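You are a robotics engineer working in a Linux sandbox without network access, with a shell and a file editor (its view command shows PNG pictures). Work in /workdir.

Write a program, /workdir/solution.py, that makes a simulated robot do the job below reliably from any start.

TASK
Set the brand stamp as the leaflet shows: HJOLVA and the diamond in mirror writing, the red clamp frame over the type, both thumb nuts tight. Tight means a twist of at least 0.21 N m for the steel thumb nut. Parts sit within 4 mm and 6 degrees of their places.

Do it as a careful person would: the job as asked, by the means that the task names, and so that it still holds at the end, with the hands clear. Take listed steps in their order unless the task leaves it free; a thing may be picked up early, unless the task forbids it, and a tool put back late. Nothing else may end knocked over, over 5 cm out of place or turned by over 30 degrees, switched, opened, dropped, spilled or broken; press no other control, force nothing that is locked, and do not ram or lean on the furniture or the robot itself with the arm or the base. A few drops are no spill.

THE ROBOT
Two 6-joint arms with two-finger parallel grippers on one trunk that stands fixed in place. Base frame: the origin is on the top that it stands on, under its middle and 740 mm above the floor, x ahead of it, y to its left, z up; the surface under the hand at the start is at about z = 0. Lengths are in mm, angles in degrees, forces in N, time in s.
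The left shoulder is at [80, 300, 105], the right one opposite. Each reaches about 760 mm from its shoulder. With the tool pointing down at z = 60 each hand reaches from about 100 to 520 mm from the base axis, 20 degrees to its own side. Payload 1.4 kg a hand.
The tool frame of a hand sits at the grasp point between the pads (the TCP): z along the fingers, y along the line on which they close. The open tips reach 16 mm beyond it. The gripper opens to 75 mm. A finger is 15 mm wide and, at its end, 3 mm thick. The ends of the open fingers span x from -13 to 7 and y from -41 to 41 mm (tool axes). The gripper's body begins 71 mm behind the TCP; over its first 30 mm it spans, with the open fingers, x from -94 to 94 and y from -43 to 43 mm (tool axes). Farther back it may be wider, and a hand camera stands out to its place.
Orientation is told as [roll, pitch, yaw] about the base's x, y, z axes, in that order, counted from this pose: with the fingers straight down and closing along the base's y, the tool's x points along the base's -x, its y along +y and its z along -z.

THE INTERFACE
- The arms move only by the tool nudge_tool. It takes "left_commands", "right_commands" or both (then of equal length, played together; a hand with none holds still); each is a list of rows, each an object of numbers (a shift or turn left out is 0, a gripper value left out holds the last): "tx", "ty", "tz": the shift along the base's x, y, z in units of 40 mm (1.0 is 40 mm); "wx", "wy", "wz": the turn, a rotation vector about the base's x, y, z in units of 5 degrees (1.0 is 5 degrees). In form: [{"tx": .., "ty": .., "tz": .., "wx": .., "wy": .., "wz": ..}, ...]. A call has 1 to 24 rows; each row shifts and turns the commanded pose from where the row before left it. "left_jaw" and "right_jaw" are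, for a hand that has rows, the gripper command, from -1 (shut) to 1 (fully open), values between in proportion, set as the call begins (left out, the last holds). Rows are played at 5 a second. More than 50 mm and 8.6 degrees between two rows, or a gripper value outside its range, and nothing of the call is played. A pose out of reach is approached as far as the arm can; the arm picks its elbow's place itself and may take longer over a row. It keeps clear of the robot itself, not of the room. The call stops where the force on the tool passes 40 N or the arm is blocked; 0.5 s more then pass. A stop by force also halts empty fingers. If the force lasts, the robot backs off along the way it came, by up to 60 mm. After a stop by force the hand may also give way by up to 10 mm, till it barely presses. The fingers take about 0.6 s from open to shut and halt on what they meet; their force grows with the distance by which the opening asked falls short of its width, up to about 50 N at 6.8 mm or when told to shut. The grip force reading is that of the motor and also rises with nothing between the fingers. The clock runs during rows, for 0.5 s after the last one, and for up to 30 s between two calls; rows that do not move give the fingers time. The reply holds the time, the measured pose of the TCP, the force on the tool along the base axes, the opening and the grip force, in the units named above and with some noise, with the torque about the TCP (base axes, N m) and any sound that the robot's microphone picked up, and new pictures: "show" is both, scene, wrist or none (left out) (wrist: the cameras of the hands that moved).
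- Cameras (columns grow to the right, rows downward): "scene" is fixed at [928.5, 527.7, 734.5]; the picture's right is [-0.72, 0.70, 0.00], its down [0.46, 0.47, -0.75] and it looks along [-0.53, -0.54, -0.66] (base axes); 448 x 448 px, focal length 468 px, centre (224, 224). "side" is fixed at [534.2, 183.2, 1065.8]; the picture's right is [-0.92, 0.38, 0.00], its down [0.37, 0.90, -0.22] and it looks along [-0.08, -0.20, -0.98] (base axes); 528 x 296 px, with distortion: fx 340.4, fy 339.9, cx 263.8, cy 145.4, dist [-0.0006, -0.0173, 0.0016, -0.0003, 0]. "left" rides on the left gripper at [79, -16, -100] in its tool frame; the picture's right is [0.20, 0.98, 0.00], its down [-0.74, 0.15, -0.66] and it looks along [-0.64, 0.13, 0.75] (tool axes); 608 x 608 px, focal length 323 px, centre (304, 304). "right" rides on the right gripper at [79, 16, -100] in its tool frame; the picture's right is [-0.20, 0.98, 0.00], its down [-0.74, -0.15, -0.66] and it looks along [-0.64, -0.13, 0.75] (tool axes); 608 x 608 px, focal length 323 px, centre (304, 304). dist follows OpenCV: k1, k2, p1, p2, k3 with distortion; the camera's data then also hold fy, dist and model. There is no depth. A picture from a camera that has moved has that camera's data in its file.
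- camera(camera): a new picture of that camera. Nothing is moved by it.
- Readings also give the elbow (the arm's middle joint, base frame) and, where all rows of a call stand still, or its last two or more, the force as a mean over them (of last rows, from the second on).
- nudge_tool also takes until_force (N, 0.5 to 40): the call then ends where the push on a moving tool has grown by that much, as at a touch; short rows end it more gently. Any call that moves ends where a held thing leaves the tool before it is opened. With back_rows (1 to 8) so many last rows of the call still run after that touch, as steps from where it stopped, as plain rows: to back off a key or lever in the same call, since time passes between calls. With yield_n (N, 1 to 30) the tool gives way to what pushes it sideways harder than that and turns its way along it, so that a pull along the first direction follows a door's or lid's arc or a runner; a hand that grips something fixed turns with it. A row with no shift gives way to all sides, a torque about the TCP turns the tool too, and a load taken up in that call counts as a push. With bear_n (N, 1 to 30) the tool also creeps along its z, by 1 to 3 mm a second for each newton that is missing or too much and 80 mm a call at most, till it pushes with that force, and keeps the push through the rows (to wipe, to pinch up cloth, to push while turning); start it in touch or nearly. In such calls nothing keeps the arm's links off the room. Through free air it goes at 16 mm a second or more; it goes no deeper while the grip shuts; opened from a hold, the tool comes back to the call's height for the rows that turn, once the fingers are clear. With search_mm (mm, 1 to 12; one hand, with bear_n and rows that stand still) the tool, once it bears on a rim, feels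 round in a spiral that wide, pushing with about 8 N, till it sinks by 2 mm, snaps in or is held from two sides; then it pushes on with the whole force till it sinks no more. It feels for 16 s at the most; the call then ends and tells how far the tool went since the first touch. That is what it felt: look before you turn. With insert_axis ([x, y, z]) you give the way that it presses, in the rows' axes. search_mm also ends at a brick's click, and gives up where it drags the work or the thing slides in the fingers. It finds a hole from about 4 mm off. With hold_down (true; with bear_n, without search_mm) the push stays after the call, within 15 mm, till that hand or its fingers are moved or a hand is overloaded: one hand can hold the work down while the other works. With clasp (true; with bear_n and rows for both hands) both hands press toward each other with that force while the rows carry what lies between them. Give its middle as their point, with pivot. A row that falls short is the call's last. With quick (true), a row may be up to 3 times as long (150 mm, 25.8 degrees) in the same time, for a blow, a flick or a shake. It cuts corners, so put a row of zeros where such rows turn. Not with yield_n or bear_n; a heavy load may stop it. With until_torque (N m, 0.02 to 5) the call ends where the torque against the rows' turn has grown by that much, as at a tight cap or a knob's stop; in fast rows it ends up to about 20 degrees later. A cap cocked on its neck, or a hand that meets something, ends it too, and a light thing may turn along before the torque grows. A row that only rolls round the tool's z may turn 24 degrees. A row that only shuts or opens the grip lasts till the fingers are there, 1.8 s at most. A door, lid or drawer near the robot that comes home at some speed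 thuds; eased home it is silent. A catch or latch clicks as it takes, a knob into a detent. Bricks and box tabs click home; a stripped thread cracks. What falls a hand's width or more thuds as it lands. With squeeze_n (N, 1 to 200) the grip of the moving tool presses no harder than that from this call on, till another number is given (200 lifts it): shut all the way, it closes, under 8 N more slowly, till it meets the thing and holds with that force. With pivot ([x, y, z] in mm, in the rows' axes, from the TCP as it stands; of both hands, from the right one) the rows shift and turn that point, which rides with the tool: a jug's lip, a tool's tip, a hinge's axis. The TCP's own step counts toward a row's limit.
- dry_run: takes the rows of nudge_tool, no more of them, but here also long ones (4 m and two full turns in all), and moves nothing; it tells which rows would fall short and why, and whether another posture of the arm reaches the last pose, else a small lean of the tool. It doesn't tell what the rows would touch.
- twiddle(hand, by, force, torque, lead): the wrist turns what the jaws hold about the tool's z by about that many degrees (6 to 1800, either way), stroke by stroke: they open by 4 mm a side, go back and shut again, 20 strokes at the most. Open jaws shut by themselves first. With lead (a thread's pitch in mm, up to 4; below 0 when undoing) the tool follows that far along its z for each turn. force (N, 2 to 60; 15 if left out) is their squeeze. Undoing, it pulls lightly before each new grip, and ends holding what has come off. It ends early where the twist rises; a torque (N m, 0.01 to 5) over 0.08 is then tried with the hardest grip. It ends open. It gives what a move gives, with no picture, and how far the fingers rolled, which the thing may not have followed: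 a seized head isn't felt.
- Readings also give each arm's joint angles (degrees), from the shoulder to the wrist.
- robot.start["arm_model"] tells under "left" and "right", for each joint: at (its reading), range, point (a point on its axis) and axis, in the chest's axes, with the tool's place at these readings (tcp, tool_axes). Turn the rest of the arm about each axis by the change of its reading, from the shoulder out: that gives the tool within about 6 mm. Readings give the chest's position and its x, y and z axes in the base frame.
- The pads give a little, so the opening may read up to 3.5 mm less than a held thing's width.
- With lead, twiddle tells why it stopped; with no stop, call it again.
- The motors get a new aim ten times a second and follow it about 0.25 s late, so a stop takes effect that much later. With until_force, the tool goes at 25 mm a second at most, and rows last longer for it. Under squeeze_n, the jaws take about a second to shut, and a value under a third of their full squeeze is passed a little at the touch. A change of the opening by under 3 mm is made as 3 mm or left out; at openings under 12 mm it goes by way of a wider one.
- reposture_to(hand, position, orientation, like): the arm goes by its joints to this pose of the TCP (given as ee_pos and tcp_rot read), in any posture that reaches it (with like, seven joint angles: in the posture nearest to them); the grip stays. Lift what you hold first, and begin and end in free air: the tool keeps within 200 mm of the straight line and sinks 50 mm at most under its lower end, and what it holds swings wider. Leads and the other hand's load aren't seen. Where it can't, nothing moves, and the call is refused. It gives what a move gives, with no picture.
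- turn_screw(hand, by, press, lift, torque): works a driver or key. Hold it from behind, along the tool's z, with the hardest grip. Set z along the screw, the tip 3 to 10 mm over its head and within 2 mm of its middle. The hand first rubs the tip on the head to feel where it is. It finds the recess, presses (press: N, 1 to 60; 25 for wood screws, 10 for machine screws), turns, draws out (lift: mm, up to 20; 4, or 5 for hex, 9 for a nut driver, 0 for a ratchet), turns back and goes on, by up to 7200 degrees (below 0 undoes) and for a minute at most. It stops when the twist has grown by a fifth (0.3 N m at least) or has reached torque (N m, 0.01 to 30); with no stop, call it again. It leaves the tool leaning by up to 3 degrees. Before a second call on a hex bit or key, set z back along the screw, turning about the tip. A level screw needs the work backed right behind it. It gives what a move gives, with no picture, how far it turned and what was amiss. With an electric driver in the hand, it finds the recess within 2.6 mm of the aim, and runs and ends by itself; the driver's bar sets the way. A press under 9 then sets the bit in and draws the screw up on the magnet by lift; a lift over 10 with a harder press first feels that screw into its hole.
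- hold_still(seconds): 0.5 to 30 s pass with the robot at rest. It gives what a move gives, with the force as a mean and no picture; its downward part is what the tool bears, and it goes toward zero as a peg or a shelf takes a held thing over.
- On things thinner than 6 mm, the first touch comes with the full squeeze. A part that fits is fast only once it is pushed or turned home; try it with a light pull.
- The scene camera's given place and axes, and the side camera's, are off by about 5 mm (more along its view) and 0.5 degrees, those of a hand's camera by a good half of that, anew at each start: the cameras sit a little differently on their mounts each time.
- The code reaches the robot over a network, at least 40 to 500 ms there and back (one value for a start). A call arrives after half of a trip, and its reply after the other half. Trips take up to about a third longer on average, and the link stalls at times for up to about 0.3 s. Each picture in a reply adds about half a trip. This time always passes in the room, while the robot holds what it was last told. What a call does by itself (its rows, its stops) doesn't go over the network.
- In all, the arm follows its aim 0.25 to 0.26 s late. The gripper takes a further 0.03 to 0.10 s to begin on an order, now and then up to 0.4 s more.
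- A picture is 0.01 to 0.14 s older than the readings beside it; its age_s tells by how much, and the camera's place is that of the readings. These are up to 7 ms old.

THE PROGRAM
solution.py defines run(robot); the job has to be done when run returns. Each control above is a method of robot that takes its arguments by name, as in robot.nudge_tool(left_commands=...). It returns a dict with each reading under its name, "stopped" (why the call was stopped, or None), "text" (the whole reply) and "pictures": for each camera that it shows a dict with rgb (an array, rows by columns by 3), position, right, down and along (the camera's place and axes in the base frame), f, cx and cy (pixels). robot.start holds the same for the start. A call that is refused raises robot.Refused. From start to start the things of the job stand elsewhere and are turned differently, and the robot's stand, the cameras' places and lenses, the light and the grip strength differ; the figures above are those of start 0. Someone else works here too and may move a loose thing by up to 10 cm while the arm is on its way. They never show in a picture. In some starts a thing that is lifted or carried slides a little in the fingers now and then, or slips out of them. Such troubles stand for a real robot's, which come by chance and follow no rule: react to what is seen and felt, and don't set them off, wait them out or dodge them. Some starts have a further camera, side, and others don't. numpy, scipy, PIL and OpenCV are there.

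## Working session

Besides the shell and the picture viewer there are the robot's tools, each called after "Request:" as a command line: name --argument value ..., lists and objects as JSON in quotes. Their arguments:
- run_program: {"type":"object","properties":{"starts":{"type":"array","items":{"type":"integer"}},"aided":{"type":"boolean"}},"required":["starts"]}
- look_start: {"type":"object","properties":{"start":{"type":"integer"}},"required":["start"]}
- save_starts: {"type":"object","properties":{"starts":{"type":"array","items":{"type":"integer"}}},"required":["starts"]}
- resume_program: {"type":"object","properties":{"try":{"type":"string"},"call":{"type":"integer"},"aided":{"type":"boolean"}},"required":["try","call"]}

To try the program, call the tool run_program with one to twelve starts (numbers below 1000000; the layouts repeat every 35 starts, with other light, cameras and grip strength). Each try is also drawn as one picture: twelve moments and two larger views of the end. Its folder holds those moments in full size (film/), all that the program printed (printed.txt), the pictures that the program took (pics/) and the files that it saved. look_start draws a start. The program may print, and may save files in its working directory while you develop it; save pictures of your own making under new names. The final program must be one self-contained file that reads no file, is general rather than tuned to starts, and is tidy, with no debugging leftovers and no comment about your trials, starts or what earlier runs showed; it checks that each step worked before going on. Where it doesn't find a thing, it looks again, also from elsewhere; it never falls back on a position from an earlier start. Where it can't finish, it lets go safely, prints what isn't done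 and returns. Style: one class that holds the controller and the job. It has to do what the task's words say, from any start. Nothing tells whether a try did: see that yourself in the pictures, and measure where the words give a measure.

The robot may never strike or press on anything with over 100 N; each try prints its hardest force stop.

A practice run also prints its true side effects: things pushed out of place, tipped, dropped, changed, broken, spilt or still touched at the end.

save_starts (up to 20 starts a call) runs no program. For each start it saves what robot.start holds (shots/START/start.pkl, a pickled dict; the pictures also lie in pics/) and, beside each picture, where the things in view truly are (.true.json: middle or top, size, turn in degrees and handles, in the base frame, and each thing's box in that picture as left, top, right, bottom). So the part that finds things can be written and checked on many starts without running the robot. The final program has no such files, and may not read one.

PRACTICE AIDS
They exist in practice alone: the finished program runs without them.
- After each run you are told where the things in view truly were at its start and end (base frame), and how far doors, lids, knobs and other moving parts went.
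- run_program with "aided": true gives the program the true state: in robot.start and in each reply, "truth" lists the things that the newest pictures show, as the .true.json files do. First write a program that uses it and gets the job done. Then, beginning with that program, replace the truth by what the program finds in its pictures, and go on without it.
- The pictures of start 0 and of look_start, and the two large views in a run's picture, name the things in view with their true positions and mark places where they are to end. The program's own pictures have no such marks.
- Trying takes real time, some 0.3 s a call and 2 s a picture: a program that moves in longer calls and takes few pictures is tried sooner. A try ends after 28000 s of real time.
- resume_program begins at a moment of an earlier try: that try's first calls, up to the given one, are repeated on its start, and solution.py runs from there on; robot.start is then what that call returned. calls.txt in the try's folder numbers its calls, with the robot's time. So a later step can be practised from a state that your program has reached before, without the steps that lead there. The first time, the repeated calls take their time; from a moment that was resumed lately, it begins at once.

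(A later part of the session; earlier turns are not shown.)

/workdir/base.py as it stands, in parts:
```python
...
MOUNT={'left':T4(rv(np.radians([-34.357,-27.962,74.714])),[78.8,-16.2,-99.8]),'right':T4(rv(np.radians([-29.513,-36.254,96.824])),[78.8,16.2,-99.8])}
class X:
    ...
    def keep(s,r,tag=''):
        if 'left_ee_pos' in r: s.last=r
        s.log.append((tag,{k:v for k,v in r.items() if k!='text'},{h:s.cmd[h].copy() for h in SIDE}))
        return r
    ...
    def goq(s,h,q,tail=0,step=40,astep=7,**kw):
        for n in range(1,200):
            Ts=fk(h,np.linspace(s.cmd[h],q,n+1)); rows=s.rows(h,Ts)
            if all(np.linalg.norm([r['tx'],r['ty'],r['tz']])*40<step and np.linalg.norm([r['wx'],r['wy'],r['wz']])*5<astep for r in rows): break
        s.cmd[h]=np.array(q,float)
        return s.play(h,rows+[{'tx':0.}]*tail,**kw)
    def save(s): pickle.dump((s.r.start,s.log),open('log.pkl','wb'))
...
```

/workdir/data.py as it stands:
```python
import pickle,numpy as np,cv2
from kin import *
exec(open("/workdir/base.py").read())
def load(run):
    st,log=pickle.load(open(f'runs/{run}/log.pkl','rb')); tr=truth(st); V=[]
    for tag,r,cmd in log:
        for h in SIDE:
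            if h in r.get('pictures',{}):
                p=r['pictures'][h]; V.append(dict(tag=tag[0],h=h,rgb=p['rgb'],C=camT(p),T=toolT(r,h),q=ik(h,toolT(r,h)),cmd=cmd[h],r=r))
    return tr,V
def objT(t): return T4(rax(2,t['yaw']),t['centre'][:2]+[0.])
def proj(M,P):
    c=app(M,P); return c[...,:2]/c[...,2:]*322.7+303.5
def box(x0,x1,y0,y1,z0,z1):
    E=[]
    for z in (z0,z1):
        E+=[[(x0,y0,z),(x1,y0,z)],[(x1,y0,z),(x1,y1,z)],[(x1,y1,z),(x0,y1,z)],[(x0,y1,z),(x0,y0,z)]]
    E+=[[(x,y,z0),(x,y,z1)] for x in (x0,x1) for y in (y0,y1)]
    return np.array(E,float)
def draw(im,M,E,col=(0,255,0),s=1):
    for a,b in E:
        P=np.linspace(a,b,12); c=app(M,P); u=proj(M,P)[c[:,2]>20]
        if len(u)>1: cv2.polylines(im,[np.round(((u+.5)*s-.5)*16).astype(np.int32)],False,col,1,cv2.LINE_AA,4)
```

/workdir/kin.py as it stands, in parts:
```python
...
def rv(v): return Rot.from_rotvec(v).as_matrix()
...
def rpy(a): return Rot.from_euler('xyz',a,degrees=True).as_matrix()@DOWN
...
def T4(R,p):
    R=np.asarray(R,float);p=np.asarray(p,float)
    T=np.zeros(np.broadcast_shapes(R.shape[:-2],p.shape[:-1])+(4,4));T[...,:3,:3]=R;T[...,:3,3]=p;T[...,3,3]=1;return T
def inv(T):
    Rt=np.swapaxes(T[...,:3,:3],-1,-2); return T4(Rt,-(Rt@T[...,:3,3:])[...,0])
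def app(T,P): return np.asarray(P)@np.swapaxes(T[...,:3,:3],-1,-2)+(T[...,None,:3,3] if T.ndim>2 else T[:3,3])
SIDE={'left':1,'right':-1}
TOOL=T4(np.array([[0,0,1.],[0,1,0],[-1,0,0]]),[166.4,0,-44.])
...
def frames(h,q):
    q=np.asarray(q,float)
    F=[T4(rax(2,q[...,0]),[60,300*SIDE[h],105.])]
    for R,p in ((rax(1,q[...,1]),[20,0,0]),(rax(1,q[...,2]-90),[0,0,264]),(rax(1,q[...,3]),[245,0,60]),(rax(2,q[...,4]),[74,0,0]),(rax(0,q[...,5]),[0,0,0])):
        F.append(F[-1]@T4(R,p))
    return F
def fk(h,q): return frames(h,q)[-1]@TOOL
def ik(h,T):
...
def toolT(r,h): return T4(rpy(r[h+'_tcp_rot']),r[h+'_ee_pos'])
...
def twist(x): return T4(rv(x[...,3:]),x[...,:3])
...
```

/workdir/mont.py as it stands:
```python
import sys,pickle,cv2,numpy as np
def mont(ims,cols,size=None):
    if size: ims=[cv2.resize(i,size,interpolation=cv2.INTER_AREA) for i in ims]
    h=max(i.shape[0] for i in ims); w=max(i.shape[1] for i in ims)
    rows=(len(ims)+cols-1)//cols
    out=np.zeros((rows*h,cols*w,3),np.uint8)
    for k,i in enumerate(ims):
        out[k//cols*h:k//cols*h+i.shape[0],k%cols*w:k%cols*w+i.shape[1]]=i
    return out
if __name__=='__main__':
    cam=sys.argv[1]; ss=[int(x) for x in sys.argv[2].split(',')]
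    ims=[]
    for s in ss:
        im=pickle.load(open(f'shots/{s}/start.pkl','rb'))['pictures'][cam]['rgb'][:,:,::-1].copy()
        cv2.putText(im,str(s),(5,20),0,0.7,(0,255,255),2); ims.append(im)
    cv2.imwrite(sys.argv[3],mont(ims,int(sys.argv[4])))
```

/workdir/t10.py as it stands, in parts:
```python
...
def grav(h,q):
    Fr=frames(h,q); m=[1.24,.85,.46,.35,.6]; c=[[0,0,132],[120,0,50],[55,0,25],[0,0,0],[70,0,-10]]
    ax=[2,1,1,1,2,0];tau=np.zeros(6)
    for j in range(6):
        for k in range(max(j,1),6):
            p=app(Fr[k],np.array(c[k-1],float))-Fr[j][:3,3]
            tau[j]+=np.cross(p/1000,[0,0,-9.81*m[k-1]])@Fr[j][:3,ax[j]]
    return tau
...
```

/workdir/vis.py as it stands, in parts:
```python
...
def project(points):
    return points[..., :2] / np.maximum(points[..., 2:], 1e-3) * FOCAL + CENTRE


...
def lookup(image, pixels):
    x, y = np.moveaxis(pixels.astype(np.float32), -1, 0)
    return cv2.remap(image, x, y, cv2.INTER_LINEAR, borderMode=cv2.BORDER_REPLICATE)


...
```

```bash
cd /workdir; cat > t13.py <<'E'
import pickle,numpy as np
np.set_printoptions(precision=2,suppress=True,linewidth=170,floatmode='fixed')
rec=pickle.load(open('runs/005_start6/rec.pkl','rb'))
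q0=rec[0][2]
for tag,t,qc,qm,qq,F,T in rec[:56]:
    print('%-7s'%tag,'%6.1f'%t,'c',(qc-q0)[[0]],'q',(qm-q0),'e',qc-qm)
E
python3 t13.py; head -30 runs/005_start6/printed.txt | cut -c1-600
```

```text
rep        1.1 c [0.00] q [ 0.52  1.42 -0.84  0.20 -0.44  4.22] e [-0.52 -1.42  0.84 -0.20  0.44 -4.22]
hold1      3.0 c [0.00] q [ 0.30  1.24 -0.62  0.11 -0.46  0.80] e [-0.30 -1.24  0.62 -0.11  0.46 -0.80]
hold5      8.8 c [0.00] q [ 0.26  1.16 -0.49  0.05 -0.46  0.75] e [-0.26 -1.16  0.49 -0.05  0.46 -0.75]
step       9.9 c [0.30] q [ 0.31  1.24 -0.52  0.16 -0.34  0.81] e [-0.01 -1.54  0.82 -0.46  0.64 -0.51]
step      10.9 c [0.60] q [ 0.52  1.03 -0.20  0.02 -0.12  0.82] e [ 0.08 -1.63  0.80 -0.62  0.72 -0.22]
step      12.0 c [0.90] q [ 0.54  0.90 -0.11 -0.09 -0.10  0.84] e [ 0.36 -1.80  1.01 -0.81  1.00  0.06]
step      13.1 c [1.20] q [ 0.97  0.05  0.82 -0.88  0.50  0.97] e [ 0.23 -1.25  0.38 -0.32  0.70  0.23]
step      14.2 c [1.50] q [ 1.03  0.02  0.85 -0.93  0.58  0.93] e [ 0.47 -1.52  0.65 -0.57  0.92  0.57]
step      15.3 c [1.80] q [ 1.28  0.07  0.73 -0.84  0.72  0.98] e [ 0.52 -1.87  1.07 -0.96  1.08  0.82]
step      16.3 c [2.10] q [ 1.74 -0.49  1.12 -1.44  1.26  1.43] e [ 0.36 -1.61  0.98 -0.66  0.84  0.67]
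step      17.4 c [2.40] q [ 1.84 -0.45  1.08 -1.42  1.41  1.63] e [ 0.56 -1.95  1.32 -0.98  0.99  0.77]
hold1     19.2 c [2.40] q [ 1.87 -0.48  1.13 -1.43  1.41  1.66] e [ 0.53 -1.92  1.27 -0.97  0.99  0.74]
hold5     25.1 c [2.40] q [ 1.93 -0.60  1.24 -1.49  1.49  1.61] e [ 0.47 -1.80  1.16 -0.91  0.91  0.79]
step      26.1 c [2.10] q [ 1.91 -0.59  1.25 -1.51  1.49  1.59] e [ 0.19 -1.51  0.85 -0.59  0.61  0.51]
step      27.2 c [1.80] q [ 1.72 -0.62  1.31 -1.48  1.41  1.60] e [ 0.08 -1.18  0.49 -0.32  0.39  0.20]
step      28.2 c [1.50] q [ 1.60 -0.65  1.36 -1.50  1.41  1.59] e [-0.10 -0.85  0.14 -0.00  0.09 -0.09]
step      29.3 c [1.20] q [ 1.57 -0.61  1.31 -1.36  1.38  1.55] e [-0.37 -0.59 -0.11  0.16 -0.18 -0.35]
step      30.4 c [0.90] q [ 1.16 -0.54  1.23 -1.36  1.24  1.45] e [-0.26 -0.36 -0.33  0.46 -0.34 -0.55]
step      31.4 c [0.60] q [ 1.05 -0.53  1.27 -1.19  1.28  1.24] e [-0.45 -0.07 -0.67  0.59 -0.68 -0.64]
step      32.5 c [0.30] q [ 0.60 -0.56  1.26 -1.06  0.98  1.20] e [-0.30  0.26 -0.96  0.76 -0.68 -0.90]
step      33.5 c [0.00] q [ 0.26 -0.54  1.19 -0.77  0.66  0.75] e [-0.26  0.54 -1.19  0.77 -0.66 -0.75]
step      34.6 c [-0.30] q [ 0.03 -0.56  0.70 -0.30  0.38  0.43] e [-0.33  0.86 -1.00  0.60 -0.68 -0.73]
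step      35.7 c [-0.60] q [-0.35 -0.54  0.65 -0.09  0.14  0.05] e [-0.25  1.14 -1.25  0.69 -0.74 -0.65]
step      36.8 c [-0.90] q [-0.48 -0.07  0.17  0.40  0.01 -0.28] e [-0.42  0.97 -1.07  0.50 -0.91 -0.62]
step      37.8 c [-1.20] q [-0.79 -0.06  0.12  0.41 -0.27 -0.59] e [-0.41  1.26 -1.32  0.79 -0.93 -0.61]
step      38.9 c [-1.50] q [-0.94  0.43 -0.36  0.89 -0.39 -0.64] e [-0.56  1.07 -1.14  0.61 -1.11 -0.86]
step      39.9 c [-1.80] q [-1.56  0.42 -0.41  1.02 -1.10 -1.17] e [-0.24  1.38 -1.39  0.78 -0.70 -0.63]
hold1     41.8 c [-1.80] q [-1.61  0.45 -0.44  1.01 -1.24 -1.32] e [-0.19  1.35 -1.36  0.79 -0.56 -0.48]
hold5     47.6 c [-1.80] q [-1.67  0.56 -0.65  1.10 -1.24 -1.38] e [-0.13  1.24 -1.15  0.70 -0.56 -0.42]
step      48.7 c [-1.50] q [-1.58  0.54 -0.64  1.05 -1.16 -1.29] e [ 0.08  0.96 -0.86  0.45 -0.34 -0.21]
step      49.7 c [-1.20] q [-1.47  0.53 -0.68  1.10 -1.16 -1.28] e [ 0.27  0.67 -0.52  0.10 -0.04  0.08]
step      50.9 c [-0.90] q [-1.38  0.48 -0.62  0.95 -1.15 -1.29] e [ 0.48  0.42 -0.28 -0.05  0.25  0.39]
step      51.9 c [-0.60] q [-1.13  0.54 -0.62  0.91 -1.01 -1.24] e [ 0.53  0.06  0.02 -0.31  0.41  0.64]
step      53.0 c [-0.30] q [-0.75  0.50 -0.68  0.86 -0.99 -1.15] e [ 0.45 -0.20  0.38 -0.56  0.69  0.85]
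step      54.0 c [0.00] q [-0.35  0.44 -0.58  0.69 -0.84 -0.75] e [ 0.35 -0.44  0.58 -0.69  0.84  0.75]
step      55.0 c [0.30] q [-0.16  0.42 -0.59  0.37 -0.74 -0.36] e [ 0.46 -0.72  0.89 -0.67  1.04  0.66]
step      56.1 c [0.60] q [ 0.35  0.45 -0.42  0.09 -0.16 -0.25] e [ 0.25 -1.05  1.02 -0.69  0.76  0.85]
step      57.2 c [0.90] q [ 0.72  0.46 -0.02 -0.21  0.18  0.13] e [ 0.18 -1.36  0.92 -0.69  0.72  0.77]
step      58.2 c [1.20] q [ 0.88  0.15  0.89 -0.84  0.40  0.48] e [ 0.32 -1.35  0.31 -0.36  0.80  0.72]
step      59.3 c [1.50] q [ 1.12  0.02  0.91 -0.94  0.50  0.82] e [ 0.38 -1.52  0.59 -0.56  1.00  0.68]
step      60.4 c [1.80] q [ 1.55  0.02  0.94 -0.96  1.00  1.24] e [ 0.25 -1.82  0.86 -0.84  0.80  0.56]
hold1     62.2 c [1.80] q [ 1.63 -0.03  1.00 -1.00  1.22  1.42] e [ 0.17 -1.77  0.80 -0.80  0.58  0.38]
hold5     68.1 c [1.80] q [ 1.68 -0.08  1.01 -0.97  1.22  1.47] e [ 0.12 -1.72  0.79 -0.83  0.58  0.33]
big1      69.2 c [-2.20] q [-1.88 -0.08 -0.93 -0.74  0.81  0.73] e [-0.32  0.28 -1.27  0.94 -1.01 -0.93]
hold.5    70.5 c [-2.20] q [-2.00 -0.08 -1.06 -0.50  0.50  0.51] e [-0.20  0.28 -1.14  0.70 -0.70 -0.71]
big1      71.6 c [1.80] q [ 1.54 -0.10  0.57 -0.85  0.84  1.03] e [ 0.26 -1.70  1.23 -0.95  0.96  0.77]
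hold.5    72.9 c [1.80] q [ 1.62 -0.14  0.67 -1.09  1.08  1.12] e [ 0.18 -1.66  1.13 -0.71  0.72  0.68]
big4      74.5 c [-2.20] q [-1.92 -0.06 -0.74 -0.69  0.63  0.68] e [-0.28  0.26 -1.46  0.89 -0.83 -0.88]
hold.5    75.9 c [-2.20] q [-1.96 -0.14 -0.68 -0.69  0.48  0.54] e [-0.24  0.34 -1.52  0.89 -0.68 -0.74]
big4      77.6 c [1.80] q [ 1.43 -0.15  0.77 -0.94  0.76  0.93] e [ 0.37 -1.65  1.03 -0.86  1.04  0.87]
hold.5    78.9 c [1.80] q [ 1.46 -0.19  0.89 -1.09  0.84  0.96] e [ 0.34 -1.61  0.91 -0.71  0.96  0.84]
big12     82.1 c [-2.20] q [-1.78 -0.24 -0.59 -0.58  0.69  0.52] e [-0.42  0.44 -1.61  0.78 -0.89 -0.72]
hold.5    83.5 c [-2.20] q [-1.80 -0.17 -0.80 -0.44  0.68  0.40] e [-0.40  0.37 -1.40  0.64 -0.88 -0.60]
big12     86.7 c [1.80] q [ 1.32 -0.14  0.51 -0.95  0.94  1.11] e [ 0.48 -1.66  1.29 -0.85  0.86  0.69]
hold.5    88.1 c [1.80] q [ 1.31 -0.17  0.55 -0.97  0.94  1.10] e [ 0.49 -1.63  1.25 -0.83  0.86  0.70]
rep       89.5 c [-21.99] q [-21.66 -29.71  32.49  -2.63   0.91  34.84] e [-0.33 -0.10  0.87 -0.91 -0.91  3.18]
rep t 1.1 left [378.5, 193.1, 115.3] [-0.8, 0.4, -56.3] F [3.3, -1.5, 1.8] T [0.01, -0.01, 0.01] w 75.0 0.0 q [ 22.5  22.9  79.2  78.6  89.5 -33.7] None
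t: 1.1
left_ee_pos: [378.5, 193.1, 115.3]
left_tcp_rot: [-0.8, 0.4, -56.3]
left_ft_force: [3.3, -1.5, 1.8]
left_ft_torque: [0.01, -0.01, 0.01]
left_width: 75.0
left_gripper_force: 0.0
left_joint angles: [22.5, 22.9, 0.0, 79.2, 78.6, 89.5, -33.7]
left_elbow: [173.0, 252.9, 348.1]
right_ee_pos: [397.6, -293.2, 121.3]
right_tcp_rot: [0.9, 1.2, -0.4]
right_ft_force: [0.0, -0.2, -0.8]
right_ft_torque: [-0.02, 0.02, -0.06]
right_width: 75.0
right_gripper_force: 0.0
right_joint angles: [0.6, 25.9, 0.0, 73.8, 81.6, 89.1, 1.0]
right_elbow: [194.9, -299.0, 343.1]
chest position: [0.1, -0.2, 104.9]
chest axes: [[1.0, 0.0, 0.0], [0.0, 1.0, 0.0], [0.0, 0.0, 1.0]]
rep t 89.5 left [250.0, 304.0, 123.6] [0.9, 0.2, -3.5] F [1.8, -0.7, 0.2] T [0.04, 0.04, -0.04] w 75.0 0.0 q [  0.3  -8.2 112.6  75.8  90.9  -3.1] None
rep t 178.5 left [470.1, 98.8, 118.2] [-0.2, -23.3, -2.4] F [-3.9, 3.1, -2.8] T [-0.02, 0.05, -0.03] w 75.0 0.1 q [27.4 30.8 67.1 60.6 99.4 23.1] None
```

```bash
cd /workdir; cat > e4.py <<'E'
def run(robot):
    x=X(robot)
    rng=np.random.default_rng(0)
    x.goq('right',np.array([10,-15,105,70,0,0.]))
    T=T4(rpy([0,0,-40]),[300,80,70]); x.goq('left',ik('left',T))
    tgt=np.array([[300,80,55.],[300,80,260]])
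    Q=rng.uniform([-30,-25,40,-20,-85,-115],[60,50,150,85,85,115],(400000,6)); F=fk('right',Q); C=F@MOUNT['right']; c=app(inv(C),tgt); u=c[...,:2]/c[...,2:]*323+304
    ok=(c[...,2]>200).all(1)&(c[...,2]<290).all(1)&(np.abs(u[...,0]-304)<180).all(1)&(u[...,1]<270).all(1)&(u[...,1]>20).all(1)&(F[:,2,3]>110)&(C[:,2,3]>110)&(C[:,2,3]<190)&(F[:,1,3]<-110)
    i=np.nonzero(ok)[0]; print(len(i)); q=Q[i[np.argmin(np.abs(Q[i]-x.cmd['right']).max(1))]]; print(q)
    x.goq('right',q,tail=5)
    for jaw in (1,-.3):
      for roll in (-110,-65,-20,25,70,115):
        q=ik('left',T4(rpy([0,0,-40-roll]),[300,80,70]))
        x.goq('left',q,tail=5,jaw=jaw); r=x.keep(robot.camera(camera='right'),('cam',)); x.log[-1][1].update({k:v for k,v in x.last.items() if k.startswith(('left','right'))})
    x.save()
E
cat kin.py base.py e4.py > solution.py
```

```text
(no output)
```

Request:
run_program --starts '[6]' --aided true

```text
start 6: the program ran to its end; ended at 62 s after 28 calls; force stops 0; side effects: none; picture: runs/007_start6/film.png
truly, at the start (base frame, mm): stamp chase middle [380.0, 50.0, 20.0], turned -90.0 degrees; diamond type middle [266.0, -260.0, 18.0], turned -70.0 degrees; letter a type middle [434.0, -257.0, 18.0], turned 130.0 degrees; letter v type middle [295.0, 182.0, 18.0], turned 155.0 degrees; letter l type middle [332.0, -306.0, 18.0], turned -96.0 degrees; letter o type middle [292.0, 436.0, 18.0], turned 149.0 degrees; letter j type middle [429.0, -143.0, 18.0], turned 175.0 degrees; letter h type middle [494.0, 80.0, 18.0], turned -2.0 degrees; clamp frame middle [136.0, 90.0, 5.0], turned -92.0 degrees; steel thumb nut middle [482.0, 158.0, 6.0], turned -22.0 degrees; steel thumb nut middle [229.0, -32.0, 6.0], turned 117.0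 degrees; leaflet middle [638.0, 63.0, 133.0], turned -93.0 degrees; trial roll middle [690.0, -500.0, 49.0], turned -130.0 degrees
truly, at the end (base frame, mm): stamp chase middle [380.0, 50.0, 20.0], turned -90.0 degrees; diamond type middle [266.0, -260.0, 18.0], turned -70.0 degrees; letter a type middle [434.0, -257.0, 18.0], turned 130.0 degrees; letter v type middle [295.0, 182.0, 18.0], turned 155.0 degrees; letter l type middle [332.0, -306.0, 18.0], turned -96.0 degrees; letter o type middle [292.0, 436.0, 18.0], turned 149.0 degrees; letter j type middle [429.0, -143.0, 18.0], turned 175.0 degrees; letter h type middle [494.0, 80.0, 18.0], turned -2.0 degrees; clamp frame middle [136.0, 90.0, 5.0], turned -92.0 degrees; steel thumb nut middle [482.0, 158.0, 6.0], turned -22.0 degrees; steel thumb nut middle [229.0, -32.0, 6.0], turned 117.0 degrees; leaflet middle [638.0, 63.0, 133.0], turned -93.0 degrees
4
[ -0.91337355   4.00641754 123.80763625  35.39155664  80.86548176
 -14.39472489]
```

```bash
cd /workdir; cat > t14.py <<'E'
from prep2 import *
CAL={('6', 'left'): [0.19, 0.12, -0.21, 1.23, -1.09, -2.4, 6.57, 3.62, -1.23, 0.05, -0.51, -2.49, -2.6, 4.5, 0.04, 0.08, 0.13], ('6', 'right'): [-0.46, 0.06, 0.15, -1.95, 1.25, 2.0, -5.55, -2.39, 1.98, -0.21, -0.63, -0.16, -1.69, 2.48, 0.05, -0.1, -0.07]}
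from t10 import grav
def true(h,q):
    c=np.array(CAL['6',h]);S=T4(np.eye(3),[60,300*SIDE[h],0]);T=S@T4(rv(np.radians([c[9],c[10],0])),c[6:9])@inv(S)@fk(h,q+c[:6]+grav(h,q)*[0,.04,.04,.42,1.22,0])
    return T,T@MOUNT[h]@twist(np.r_[c[11:14],np.radians(c[14:])])
st,log=pickle.load(open('runs/007_start6/log.pkl','rb'))
ims=[];VW=[]
for tag,r,cmd in log:
    if 'right' in r.get('pictures',{}):
        TL,_=true('left',ik('left',toolT(r,'left')));_,C=true('right',ik('right',toolT(r,'right')))
        M=inv(C)@TL;VW.append((r['pictures']['right']['rgb'],M,r['left_width']))
        # rectify onto the tool plane that faces the camera
        e=inv(M)[:3,3];print(e,r['left_width'])
        ax=0 if abs(e[1])>abs(e[0]) else 1
        g=np.stack(np.meshgrid(np.arange(-120,120,.5),np.arange(-230,30,.5)),-1);P=np.zeros(g.shape[:2]+(3,));P[...,ax]=g[...,0];P[...,2]=g[...,1]
        im=lookup(r['pictures']['right']['rgb'],project(app(M,P.reshape(-1,3)).reshape(P.shape)))[:,:,::-1];im=(255*(im/255.)**.55).astype(np.uint8).copy()
        for k in range(0,480,40): im[::6,k]=(0,255,255)
        for k in range(20,520,40): im[k,::6]=(0,255,255)
        cv2.circle(im,(240,460),3,(0,0,255),-1);cv2.putText(im,'xy'[ax]+str(e.round()),(5,18),0,.6,(0,255,0),2);ims.append(im)
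pickle.dump(VW,open('hand.pkl','wb'))
cv2.imwrite('v/a.png',mont([ims[i] for i in (0,2,4,6,8,10)],3));cv2.imwrite('v/b.png',mont([ims[i] for i in (1,3,5,7,9,11)],3))
E
rm -f v/a.png; python3 t14.py
```

```text
[324.11 -37.37 -72.22] 75.0
[ 211.32 -252.89  -66.65] 75.0
[ -31.72 -328.78  -65.44] 75.0
[-254.49 -212.44  -66.95] 75.0
[-328.53   27.97  -80.7 ] 75.0
[-215.63  253.8   -79.2 ] 75.0
[324.96 -41.11 -73.82] 26.8
[ 212.23 -252.65  -65.4 ] 26.8
[ -30.98 -329.58  -66.3 ] 26.8
[-256.   -211.61  -67.39] 26.8
[-330.04   27.69  -79.97] 26.8
[-216.01  254.21  -78.47] 26.8
```

View /workdir/v/a.png

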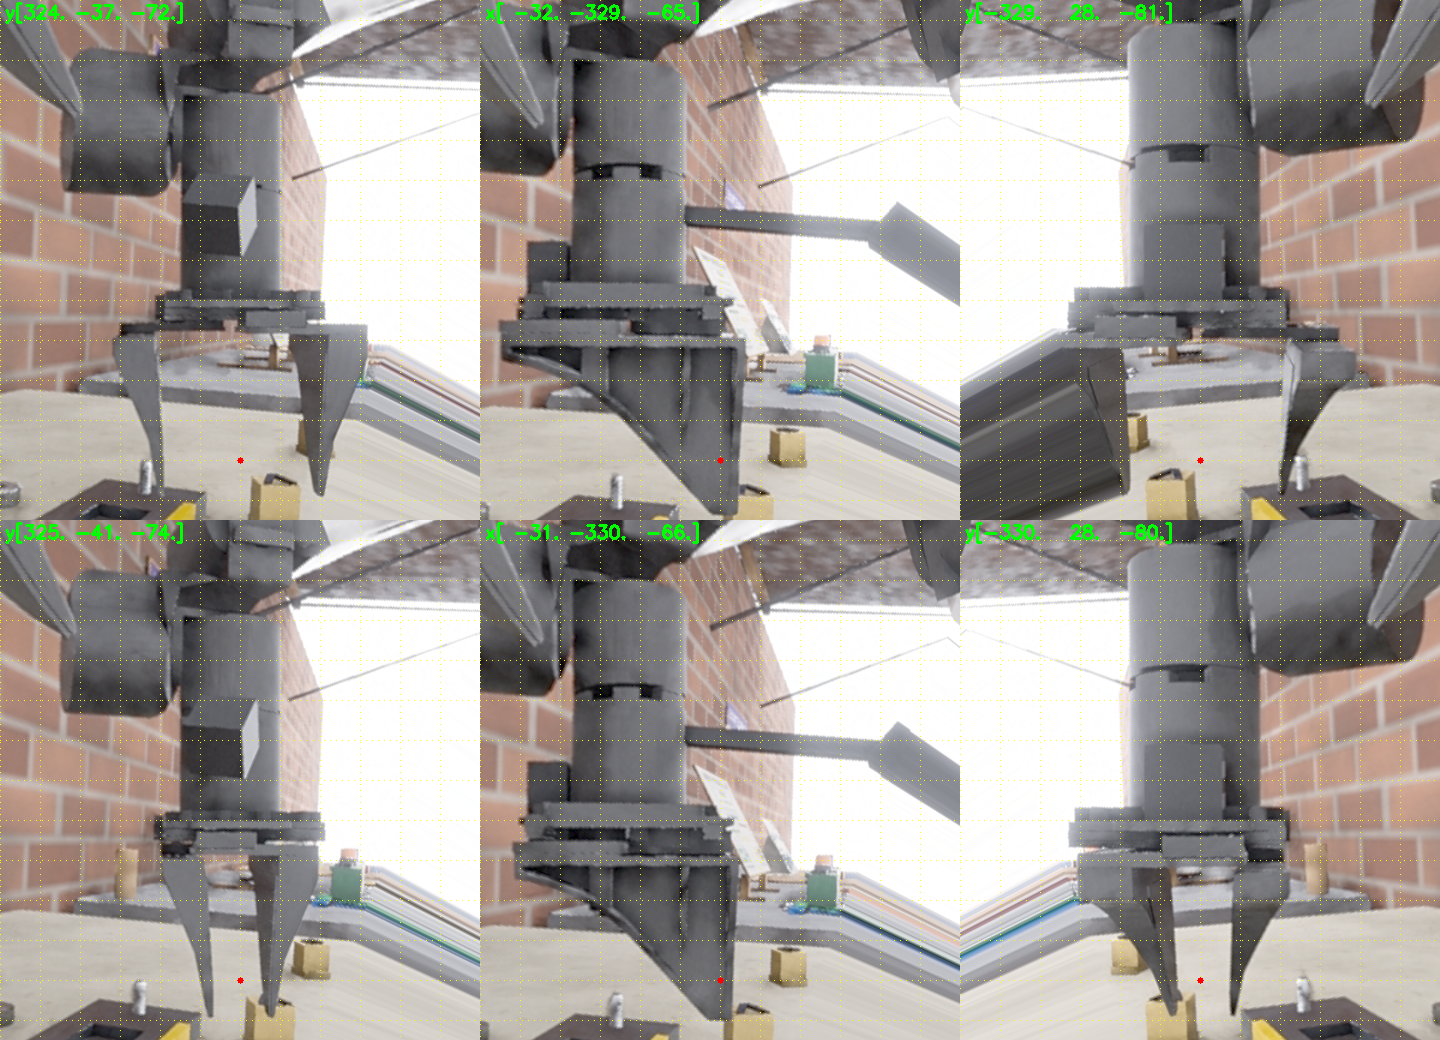

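```bash
cd /workdir; cat > t15.py <<'E'
from t10 import *
def jac(h,q):
    F=frames(h,q);p=(F[-1]@TOOL)[:3,3];ax=[2,1,1,1,2,0]
    return np.array([np.r_[np.cross(f[:3,a],p-f[:3,3])/1000,f[:3,a]] for f,a in zip(F,ax)])
for run in ('006_start6','006_start16','006_start25'):
    st,log=pickle.load(open(f'runs/{run}/log.pkl','rb'))
    for h in SIDE:
        E=[];TT=[];G=[]
        for tag,r,cmd in log:
            if tag[1]==h and r.get('pictures'):
                q=ik(h,toolT(r,h));E.append(cmd[h]-q);TT.append(jac(h,q)@np.r_[r[h+'_ft_force'],r[h+'_ft_torque']]);G.append(grav(h,q))
        E,TT,G=map(np.array,(E,TT,G));out=[]
        for j in range(6):
            A=np.c_[np.radians(E[:,j]),np.ones(len(E)),G[:,j]];c=np.linalg.lstsq(A,TT[:,j],rcond=None)[0];out.append('%.0f %.2f %.2f (%.2f)'%(*c,np.std(TT[:,j]-A@c)))
        print(run,h,' | '.join(out))
E
python3 t15.py
```

```text
006_start6 left -8 -0.02 0.00 (0.36) | 12 -0.22 0.06 (0.29) | -48 0.45 -0.07 (0.41) | 9 -0.03 0.33 (0.68) | -0 -0.00 0.05 (0.11) | -3 0.02 0.31 (0.10)
006_start6 right -4 0.04 0.00 (0.45) | 8 -0.38 0.08 (0.41) | -33 0.79 -0.13 (0.83) | 16 0.00 0.28 (0.71) | -3 0.02 -0.18 (0.12) | -1 0.02 -0.03 (0.12)
006_start16 left -18 -0.10 0.00 (0.35) | 15 -0.34 0.06 (0.37) | -39 -0.04 0.05 (0.85) | 1 0.03 0.03 (0.83) | -0 -0.02 -0.04 (0.13) | -3 -0.01 1.55 (0.13)
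006_start16 right -19 -0.01 0.00 (0.44) | 12 -0.02 0.03 (0.30) | -44 -1.15 0.21 (0.54) | 15 0.01 0.09 (0.77) | -0 0.03 0.47 (0.10) | -2 -0.02 -0.43 (0.11)
006_start25 left 4 -0.09 0.00 (0.38) | 6 -0.24 0.05 (0.38) | -50 -0.27 0.03 (0.44) | 5 -0.05 0.12 (0.62) | -2 -0.04 0.08 (0.17) | -2 -0.01 0.23 (0.11)
006_start25 right -9 0.22 0.00 (0.35) | 9 -0.05 0.01 (0.41) | -41 1.70 -0.37 (0.66) | 9 0.27 -0.53 (0.67) | 0 0.10 0.36 (0.13) | -4 0.03 -0.60 (0.11)
```

```bash
mkdir -p /workdir/src; cd /workdir/src; cat > a_math.py <<'E'
from collections import namedtuple

import cv2
import numpy as np
from scipy.spatial.transform import Rotation


# ---------------------------------------------------------------- poses (4 x 4, mm and degrees)
def norm(v):
    return np.linalg.norm(v, axis=-1)


def unit(v):
    return v / np.maximum(norm(v), 1e-9)[..., None]


def pose_of(rotation, position):
    rotation, position = np.asarray(rotation, float), np.asarray(position, float)
    pose = np.zeros(np.broadcast_shapes(rotation.shape[:-2], position.shape[:-1]) + (4, 4))
    pose[..., :3, :3], pose[..., :3, 3], pose[..., 3, 3] = rotation, position, 1
    return pose


def shift(x=0., y=0., z=0.):
    return pose_of(np.eye(3), np.stack(np.broadcast_arrays(x, y, z), -1))


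def turn(axis, degrees):
    """A turn about the x (0), y (1) or z (2) axis."""
    angle = np.radians(np.asarray(degrees, float))
    pose, j, k = np.zeros(angle.shape + (4, 4)), (axis + 1) % 3, (axis + 2) % 3
    pose[..., axis, axis] = pose[..., 3, 3] = 1
    pose[..., j, j] = pose[..., k, k] = np.cos(angle)
    pose[..., k, j], pose[..., j, k] = np.sin(angle), -np.sin(angle)
    return pose


def planar(x, y, yaw):
    return shift(x, y) @ turn(2, yaw)


def yaw_of(pose):
    return np.degrees(np.arctan2(pose[..., 1, 0], pose[..., 0, 0]))


def inv(pose):
    back = np.swapaxes(pose[..., :3, :3], -1, -2)
    return pose_of(back, -(back @ pose[..., :3, 3:])[..., 0])


def app(pose, points):
    place = pose[..., None, :3, 3] if pose.ndim > 2 else pose[:3, 3]
    return np.asarray(points, float) @ np.swapaxes(pose[..., :3, :3], -1, -2) + place


def twist(step):
    """The pose of a shift and a rotation vector."""
    step = np.asarray(step, float)
    return pose_of(Rotation.from_rotvec(step[..., 3:], degrees=True).as_matrix(), step[..., :3])


def untwist(pose):
    return np.concatenate([pose[..., :3, 3], Rotation.from_matrix(pose[..., :3, :3]).as_rotvec(degrees=True)], -1)


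def between(a, b, count):
    """Evenly spaced poses on the straight way from a to b, without a."""
    return a @ twist(np.linspace(0, 1, count + 1)[1:, None] * untwist(inv(a) @ b))


def grid(*axes):
    return np.stack(np.meshgrid(*axes, indexing="ij"), -1).reshape(-1, len(axes)).astype(float)


E
cat > b_arm.py <<'E'
# ---------------------------------------------------------------- the arms
SIDE = {"left": 1, "right": -1}
DOWN = turn(1, 180)
TOOL = shift(166.4, 0, -44) @ turn(1, 90)
MOUNT = {"left": twist([78.8, -16.2, -99.8, -34.357, -27.962, 74.714]),
         "right": twist([78.8, 16.2, -99.8, -29.513, -36.254, 96.824])}
LOW, HIGH = np.array([-115., -35, 4, -88, -88, -118]), np.array([115., 112, 160, 88, 88, 118])
AXES = 2, 1, 1, 1, 2, 0
LINK_MASS = 1.24, .85, .46, .35, .6
LINK_CENTRE = (0, 0, 132), (120, 0, 50), (55, 0, 25), (0, 0, 0), (70, 0, -10)
STIFFNESS = np.radians([80, 80, 80, 10, 10, 10])          # N m a degree
FRICTION = np.array([.36, .3, 1.1, .82, .87, .73])        # degrees by which a joint trails its aim
FRICTION_BY_LOAD = np.array([0, .12, 0, 0, 0, 0])
DROOP = np.array([0, .025, .03, .2, 1, 0])                # degrees a N m that the readings show
BEND = np.array([0, .04, .04, .42, 1.22, .19])            # degrees a N m that they do not show
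PLAY = np.array([.18, .06, .02, .04, .06, .08])

# An arm's calibration: joint zeros (6), shift (3) and tilt (2) of its foot, shift (3) and turn (3) of its camera.
CALIBRATION = np.array([0, .35, 0, 0, 0, 0, 0, 0, 0, 0, -.9, 0, 0, 0, 0, 0, 0])
CALIBRATION_SD = np.array([.5, .5, .4, 2, 1.5, 3.5, 12, 12, 6, .35, .4, 2.2, 2.2, 3.5, .2, .2, .2])


def links(side, q):
    q = np.asarray(q, float)
    frames = [shift(60, 300 * SIDE[side], 105) @ turn(2, q[..., 0])]
    for j, offset in enumerate([(20, 0, 0), (0, 0, 264), (245, 0, 60), (74, 0, 0), (0, 0, 0)], 1):
        frames.append(frames[-1] @ shift(*offset) @ turn(AXES[j], q[..., j] - 90 * (j == 2)))
    return frames


def forward(side, q):
    return links(side, q)[-1] @ TOOL


def inverse(side, pose):
    """Joint angles for a tool pose as the motors read it; NaN out of reach."""
    wrist = pose @ inv(TOOL)
    x, y, z = np.moveaxis(wrist[..., :3, 3] - [60, 300 * SIDE[side], 105], -1, 0)
    q0 = np.degrees(np.arctan2(y, x))
    m = turn(2, -q0) @ wrist
    pitch = np.arctan2(-m[..., 2, 0], m[..., 0, 0])
    out, up = np.hypot(x, y) - 20 - 74 * np.cos(pitch), z + 74 * np.sin(pitch)
    d, upper, fore = np.hypot(out, up), 264, np.hypot(245, 60)
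    with np.errstate(invalid="ignore"):
        q1 = np.degrees(np.arctan2(out, up) - np.arccos((d * d + upper ** 2 - fore ** 2) / (2 * d * upper)))
        q2 = np.degrees(np.arccos((d * d - upper ** 2 - fore ** 2) / (2 * upper * fore)) + np.arctan2(60, 245))
    return np.stack([q0, q1, q2, np.degrees(pitch) - q1 - q2 + 90, np.degrees(np.arcsin(np.clip(m[..., 1, 0], -1, 1))),
                     np.degrees(np.arctan2(-m[..., 1, 2], m[..., 1, 1]))], -1)


def leeway(q):
    """Degrees left to the nearest joint limit or to the stretched elbow."""
    room = np.minimum(np.minimum(q - LOW, HIGH - q).min(-1), (q[..., 2] - 22) / 2)
    return np.nan_to_num(room, nan=-99)


def torques(frames, point, force, joints=6):
    """What a force at a point does to the first joints, in N m."""
    return np.stack([(np.cross(point - f[..., :3, 3], force) * f[..., :3, AXES[j]]).sum(-1) / 1000 * (j < joints)
                     for j, f in enumerate(frames)], -1)


def own_weight(side, q):
    frames = links(side, q)
    return sum(torques(frames, (frames[k] @ shift(*centre))[..., :3, 3], [0, 0, -9.81 * mass], k + 1)
               for k, (mass, centre) in enumerate(zip(LINK_MASS, LINK_CENTRE), 1))


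def aim_for_force(side, q, force):
    """How far the aim has to lie beyond the joints for the tool to push with this force."""
    frames = links(side, q)
    return torques(frames, (frames[-1] @ TOOL)[..., :3, 3], force) / STIFFNESS


def foot_error(side, calibration):
    foot = shift(60, 300 * SIDE[side])
    return foot @ twist(np.r_[calibration[6:11], 0]) @ inv(foot)


def true_tool(side, q, calibration):
    return foot_error(side, calibration) @ forward(side, q + calibration[:6])


def true_mount(side, calibration):
    return MOUNT[side] @ twist(calibration[11:])


E
cd ..; cat > e5.py <<'E'
import pickle
CAL={'left': [0.19, 0.12, -0.21, 1.23, -1.09, -2.4, 6.57, 3.62, -1.23, 0.05, -0.51, -2.49, -2.6, 4.5, 0.04, 0.08, 0.13], 'right': [-0.46, 0.06, 0.15, -1.95, 1.25, 2.0, -5.55, -2.39, 1.98, -0.21, -0.63, -0.16, -1.69, 2.48, 0.05, -0.1, -0.07]}
np.set_printoptions(precision=2,suppress=True,linewidth=170)
class J:
    def __init__(s,robot):
        s.robot=robot;s.reply=robot.start;s.cal={h:np.array(c) for h,c in CAL.items()};s.aim={};s.lean={h:np.zeros(6) for h in SIDE};s.load={h:0 for h in SIDE};s.goal={}
    def read(s,h): return inverse(h,pose_of(Rotation.from_euler('xyz',s.reply[h+'_tcp_rot'],degrees=True).as_matrix()@DOWN[:3,:3],s.reply[h+'_ee_pos']))
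    def q(s,h):
        q=s.read(h);return q+BEND*own_weight(h,q)-PLAY*np.tanh((s.aim[h]-q)/.3)
    def tool(s,h): return true_tool(h,s.q(h),s.cal[h])
    def joints(s,h,T): return inverse(h,inv(foot_error(h,s.cal[h]))@T)-s.cal[h][:6]
    def sync(s,h,q=None):
        q=s.read(h) if q is None else q;T=forward(h,q)
        s.reply=s.robot.reposture_to(hand=h,position=T[:3,3].tolist(),orientation=Rotation.from_matrix(T[:3,:3]@DOWN[:3,:3].T).as_euler('xyz',degrees=True).tolist())
        s.aim[h]=q;s.goal[h]=s.q(h);s.lean[h]=np.zeros(6)
    def play(s,h,aims,grip=None,show=None,**kw):
        T=forward(h,np.vstack([s.aim[h],aims]));d=np.c_[np.diff(T[:,:3,3],axis=0)/40,untwist(T[1:]@inv(T[:-1]))[:,3:]/5]
        if grip is not None: kw[h+'_jaw']=grip/37.5-1
        for i in range(0,len(d),24):
            if show and i+24>=len(d): kw['show']=show
            s.reply=s.robot.nudge_tool(**{h+'_commands':[dict(zip(('tx','ty','tz','wx','wy','wz'),r)) for r in d[i:i+24].tolist()]},**kw)
            s.aim[h]=aims[min(i+23,len(d)-1)]
            if s.reply['stopped']: print('STOP',s.reply['stopped']);break
    def aimfor(s,h,q,lean,force=(0,0,0)):
        w=own_weight(h,q)
        return q-(BEND+DROOP)*w+lean*(FRICTION+PLAY+FRICTION_BY_LOAD*np.abs(w))+aim_for_force(h,q,np.asarray(force,float)+[0,0,s.load[h]])
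    def glide(s,h,Q,force=(0,0,0),rest=1,**kw):
        assert leeway(Q).min()>-50,Q
        L=[];l=s.lean[h]
        for dq in np.diff(np.vstack([s.goal[h],Q]),axis=0): l=np.clip(l+dq/.15,-1,1);L.append(l)
        A=s.aimfor(h,Q,np.array(L),force);s.lean[h]=l;s.goal[h]=Q[-1]
        s.play(h,np.vstack([A]+[A[-1]]*rest),**kw)
    def move(s,h,q,**kw):
        q0=s.goal[h];T=forward(h,np.linspace(q0,q,20));st=untwist(inv(T[:-1])@T[1:]);n=int(max(norm(st[:,:3]).max()*19/26,norm(st[:,3:]).max()*19/5))+2
        t=np.linspace(0,1,n+1)[1:,None];t=t-.3*np.sin(2*np.pi*t)/(2*np.pi);s.glide(h,q0+t*(q-q0),**kw)
    def line(s,h,T,step=6,**kw):
        T0=true_tool(h,s.goal[h],s.cal[h]);d=untwist(inv(T0)@T);s.glide(h,s.joints(h,between(T0,T,int(max(norm(d[:3]),norm(d[3:])*3)/step)+1)),**kw)
    def miss(s,h):
        T=true_tool(h,s.goal[h],s.cal[h]);A=s.tool(h);return np.r_[(A-T)[:3,3],untwist(A@inv(T))[3:]]
    def settle(s,h,tol=.8,n=8,v=False):
        for k in range(n):
            m=s.miss(h)
            if v: print('   settle',k,m,s.goal[h]-s.q(h))
            if norm(m[:2])<tol and abs(m[2])<2*tol and norm(m[3:])<tol: return
            e=s.goal[h]-s.q(h);off=np.abs(e)>[.08,.2,.2,.15,.2,.3];sg=np.sign(e)
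            base=s.aimfor(h,s.goal[h],sg);same=sg==np.sign(s.aim[h]-s.read(h))
            new=np.where(same,sg*np.maximum(sg*s.aim[h]+np.clip(np.abs(e)*.7,.12,3),sg*base-.4),base-.15*sg)
            s.lean[h]=np.where(off,sg,s.lean[h]);s.play(h,np.array([np.where(off,new,s.aim[h])]*2))
        if v: print('   settle end',s.miss(h))
    def say(s,h,tag,F=None):
        r=s.reply;T=s.tool(h) if F is None else F(s.tool(h))
        print('%-8s'%tag,'%.0f'%r['t'],untwist(T),'miss',s.miss(h)[:3].round(1),'F',r[h+'_ft_force'],'w',r[h+'_width'],r[h+'_gripper_force'])
    def truth(s):
        r=s.robot.camera(camera='side');return {t['name'].replace('letter ','').replace(' type',''):t for t in r['truth']}
def grasp(flip,lean,z=26,x=0): return shift(x,0,z)@turn(2,180*flip)@DOWN@turn(1,-lean)@shift(3,0,-5)
def best(j,h,poses,leans=(0,-10,10,-20,20,-30,30,40),z=26):
    for lean in leans:
        for flip in (0,1):
            G=grasp(flip,lean,z)
            if all(leeway(j.joints(h,shift(z=dz)@P@G))>3 for P in poses for dz in (0,50)): print('grasp',flip,lean);return G
    raise RuntimeError('no grasp')
C=planar(380.5,50,-90)
def run(robot):
    j=J(robot)
    for h in SIDE: j.sync(h)
    j.move('right',np.array([-10,-15,105,70,0,0.]))
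    h='left'
    for name,P,x in (('v',planar(295,182,155),-30),('o',planar(292,436,149),15),('h',planar(494,80,-2),60)):
        S=C@shift(x,0,10);G=best(j,h,[P,S]);rel=lambda T:inv(C)@T@inv(G)
        j.move(h,j.joints(h,shift(z=55)@P@G),grip=50);j.settle(h,v=True)
        j.line(h,P@G);j.settle(h,v=True);j.say(h,'pre',lambda T:inv(P)@T@inv(G))
        j.play(h,np.array([j.aim[h]]*5),grip=0);j.say(h,'shut',lambda T:inv(P)@T@inv(G))
        j.line(h,shift(z=55)@P@G,rest=4);j.say(h,'lifted',lambda T:inv(P)@T@inv(G));print(j.goal[h]-j.q(h),aim_for_force(h,j.goal[h],[0,0,1.]))
        j.move(h,j.joints(h,shift(z=50)@S@G),rest=4);j.say(h,'above',rel)
        w=-1
        def B(y,z,th): return C@shift(x,w*(17.3+y),18+z)@turn(0,-w*th)@shift(0,-w*17,0)@G
        j.line(h,B(-3.5,6,6));j.settle(h,v=True);j.say(h,'hover',rel);j.play(h,np.array([j.aim[h]]),show='wrist')
        j.line(h,B(-3.5,-5,6),step=2);j.say(h,'down',rel)
        j.glide(h,j.goal[h][None],force=[0,0,-2]);j.say(h,'press',rel)
        j.line(h,B(0,-5,6),step=1,force=[0,0,-2]);j.say(h,'wall',rel)
        f=C[:3,1]*w
        j.glide(h,j.goal[h][None],force=f*1.5+[0,0,-2]);j.say(h,'push',rel)
        j.line(h,B(0,-8,0),step=2,force=f*1.5+[0,0,-2]);j.say(h,'upright',rel)
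        j.glide(h,j.goal[h][None],force=[0,0,-4],show='wrist');j.say(h,'press',rel)
        j.glide(h,j.goal[h][None]);j.say(h,'relax',rel)
        j.play(h,np.array([j.aim[h]]*3),grip=38);j.say(h,'open',rel)
        j.line(h,shift(z=55)@S@G,show='wrist');print(j.truth().get(name))
E
cat src/a_math.py src/b_arm.py e5.py > solution.py
```

```text
(no output)
```

Request:
run_program --starts '[6]' --aided true

```text
start 6: the program ran to its end; ended at 174 s after 89 calls; force stops 0; side effects: none; picture: runs/008_start6/film.png
truly, at the start (base frame, mm): stamp chase middle [380.0, 50.0, 20.0], turned -90.0 degrees; diamond type middle [266.0, -260.0, 18.0], turned -70.0 degrees; letter a type middle [434.0, -257.0, 18.0], turned 130.0 degrees; letter v type middle [295.0, 182.0, 18.0], turned 155.0 degrees; letter l type middle [332.0, -306.0, 18.0], turned -96.0 degrees; letter o type middle [292.0, 436.0, 18.0], turned 149.0 degrees; letter j type middle [429.0, -143.0, 18.0], turned 175.0 degrees; letter h type middle [494.0, 80.0, 18.0], turned -2.0 degrees; clamp frame middle [136.0, 90.0, 5.0], turned -92.0 degrees; steel thumb nut middle [482.0, 158.0, 6.0], turned -22.0 degrees; steel thumb nut middle [229.0, -32.0, 6.0], turned 117.0 degrees; leaflet middle [638.0, 63.0, 133.0], turned -93.0 degrees; trial roll middle [690.0, -500.0, 49.0], turned -130.0 degrees
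truly, at the end (base frame, mm): stamp chase middle [380.0, 50.0, 20.0], turned -90.0 degrees; diamond type middle [266.0, -260.0, 18.0], turned -70.0 degrees; letter a type middle [434.0, -257.0, 18.0], turned 130.0 degrees; letter v type middle [380.0, 81.0, 28.0], turned -90.0 degrees; letter l type middle [332.0, -306.0, 18.0], turned -96.0 degrees; letter o type middle [380.0, 36.0, 28.0], turned -90.0 degrees; letter j type middle [429.0, -143.0, 18.0], turned 175.0 degrees; letter h type middle [380.0, -9.0, 28.0], turned -90.0 degrees; clamp frame middle [136.0, 90.0, 5.0], turned -92.0 degrees; steel thumb nut middle [482.0, 158.0, 6.0], turned -22.0 degrees; steel thumb nut middle [229.0, -32.0, 6.0], turned 117.0 degrees; leaflet middle [638.0, 63.0, 133.0], turned -93.0 degrees; trial roll middle [690.0, -500.0, 49.0], turned -130.0 degrees
   settle 4 [ 1.12 -0.43 -7.31  0.42  0.61  0.34] [ 0.01 -1.78  1.7  -0.68 -0.15  0.33]
   settle 5 [ 0.75 -0.01  4.19 -0.12 -0.75 -0.  ] [ 0.04  0.83 -0.59  0.48 -0.24  0.  ]
   settle 6 [-1.21  0.19 -2.2   0.11  0.34 -0.05] [ 0.03  0.44 -1.39  0.6   0.06 -0.01]
   settle 7 [ 0.93 -1.23  3.6  -0.36 -0.72 -0.04] [ 0.08  0.7  -0.5   0.6  -0.01  0.04]
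   settle end [-0.26 -0.86  2.74 -0.13 -0.24 -0.1 ]
   settle 0 [-1.28 -1.62 -4.06 -0.22  0.31 -0.16] [ 0.12 -0.09 -0.76  0.67  0.34  0.02]
   settle 1 [-0.63 -0.46 -2.5  -0.15  0.22 -0.1 ] [ 0.   -0.04 -0.5   0.42  0.25 -0.06]
   settle 2 [ 0.22  0.12 -0.32 -0.07  0.02  0.03] [-0.05 -0.02 -0.04  0.08  0.07 -0.01]
pre      138 [ 0.2   0.09 -0.32 -0.07  0.01  0.03] miss [ 0.2  0.1 -0.3] F [-0.3, 0.5, -2.7] w 49.6 0.0
shut     140 [ 0.79  1.28 -0.04  0.21 -0.2   0.08] miss [ 0.7  1.1 -0.1] F [-0.4, 0.2, 0.7] w 25.6 59.3
lifted   144 [ 0.05  3.16 50.57  0.58  0.36  0.26] miss [ 0.3  2.8 -4.4] F [-3.2, 2.5, -3.0] w 25.6 59.0
[-0.19  0.11 -1.27  0.59 -0.38  0.01] [ 0.   -0.33 -0.17 -0.01 -0.01  0.  ]
above    150 [60.89 -2.95 50.58 -0.99  0.77 -0.22] miss [-2.4 -1.3 -9.4] F [5.4, -4.2, 0.0] w 25.6 59.1
   settle 0 [-3.33  2.46 -6.62  0.95  1.13  0.  ] [ 0.03 -0.68 -0.32 -0.47  0.19  0.06]
   settle 1 [-0.94  0.93 -6.42  0.54  0.5   0.01] [ 0.01 -0.59 -0.46  0.32 -0.    0.02]
   settle 2 [-0.26  0.02  0.09 -0.15 -0.2   0.02] [ 0.04  0.31 -0.5   0.44 -0.06  0.05]
hover    154 [60.05  2.96 25.89  6.2  -0.15  0.03] miss [-0.3  0.   0.1] F [1.5, -1.0, -3.3] w 25.6 58.7
down     158 [58.75  0.72 11.54  5.7   0.33 -0.01] miss [-2.2  1.1 -3.2] F [1.0, 1.0, 0.0] w 25.6 59.1
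press    159 [58.66  0.66 10.58  5.61  0.32 -0.02] miss [-2.2  1.2 -4.2] F [-1.7, 1.7, 4.0] w 25.6 59.0
wall     161 [58.97  0.38 10.98  5.72  0.31  0.04] miss [ 0.9  0.9 -3.8] F [4.5, -3.9, 3.3] w 25.6 59.0
push     163 [59.37  0.18 11.03  6.06  0.44  0.19] miss [ 0.5  0.4 -3.7] F [5.1, -1.4, 1.0] w 25.6 59.1
upright  166 [58.27 -0.96  9.14 -0.12  0.03  0.28] miss [-0.6  1.7 -0.9] F [-2.2, 3.8, 0.6] w 25.6 58.8
press    167 [59.05 -0.33  8.61 -0.4   0.23  0.14] miss [ 0.2  0.8 -1.4] F [-3.8, 3.4, 3.0] w 25.6 58.9
relax    168 [59.12 -0.29  9.44 -0.32  0.24  0.15] miss [ 0.2  0.7 -0.5] F [-3.6, 3.0, -1.5] w 25.6 59.0
open     170 [59.11 -0.18  9.44 -0.32  0.24  0.15] miss [ 0.3  0.8 -0.5] F [-4.5, 3.2, -0.9] w 37.6 0.1
{'name': 'letter h type', 'centre': [380.0, -9.0, 28.0], 'size': [25.0, 34.0, 36.0], 'yaw': -90.0, 'tilt': 0, 'foot_top_z': [10.0, 46.0]}
```

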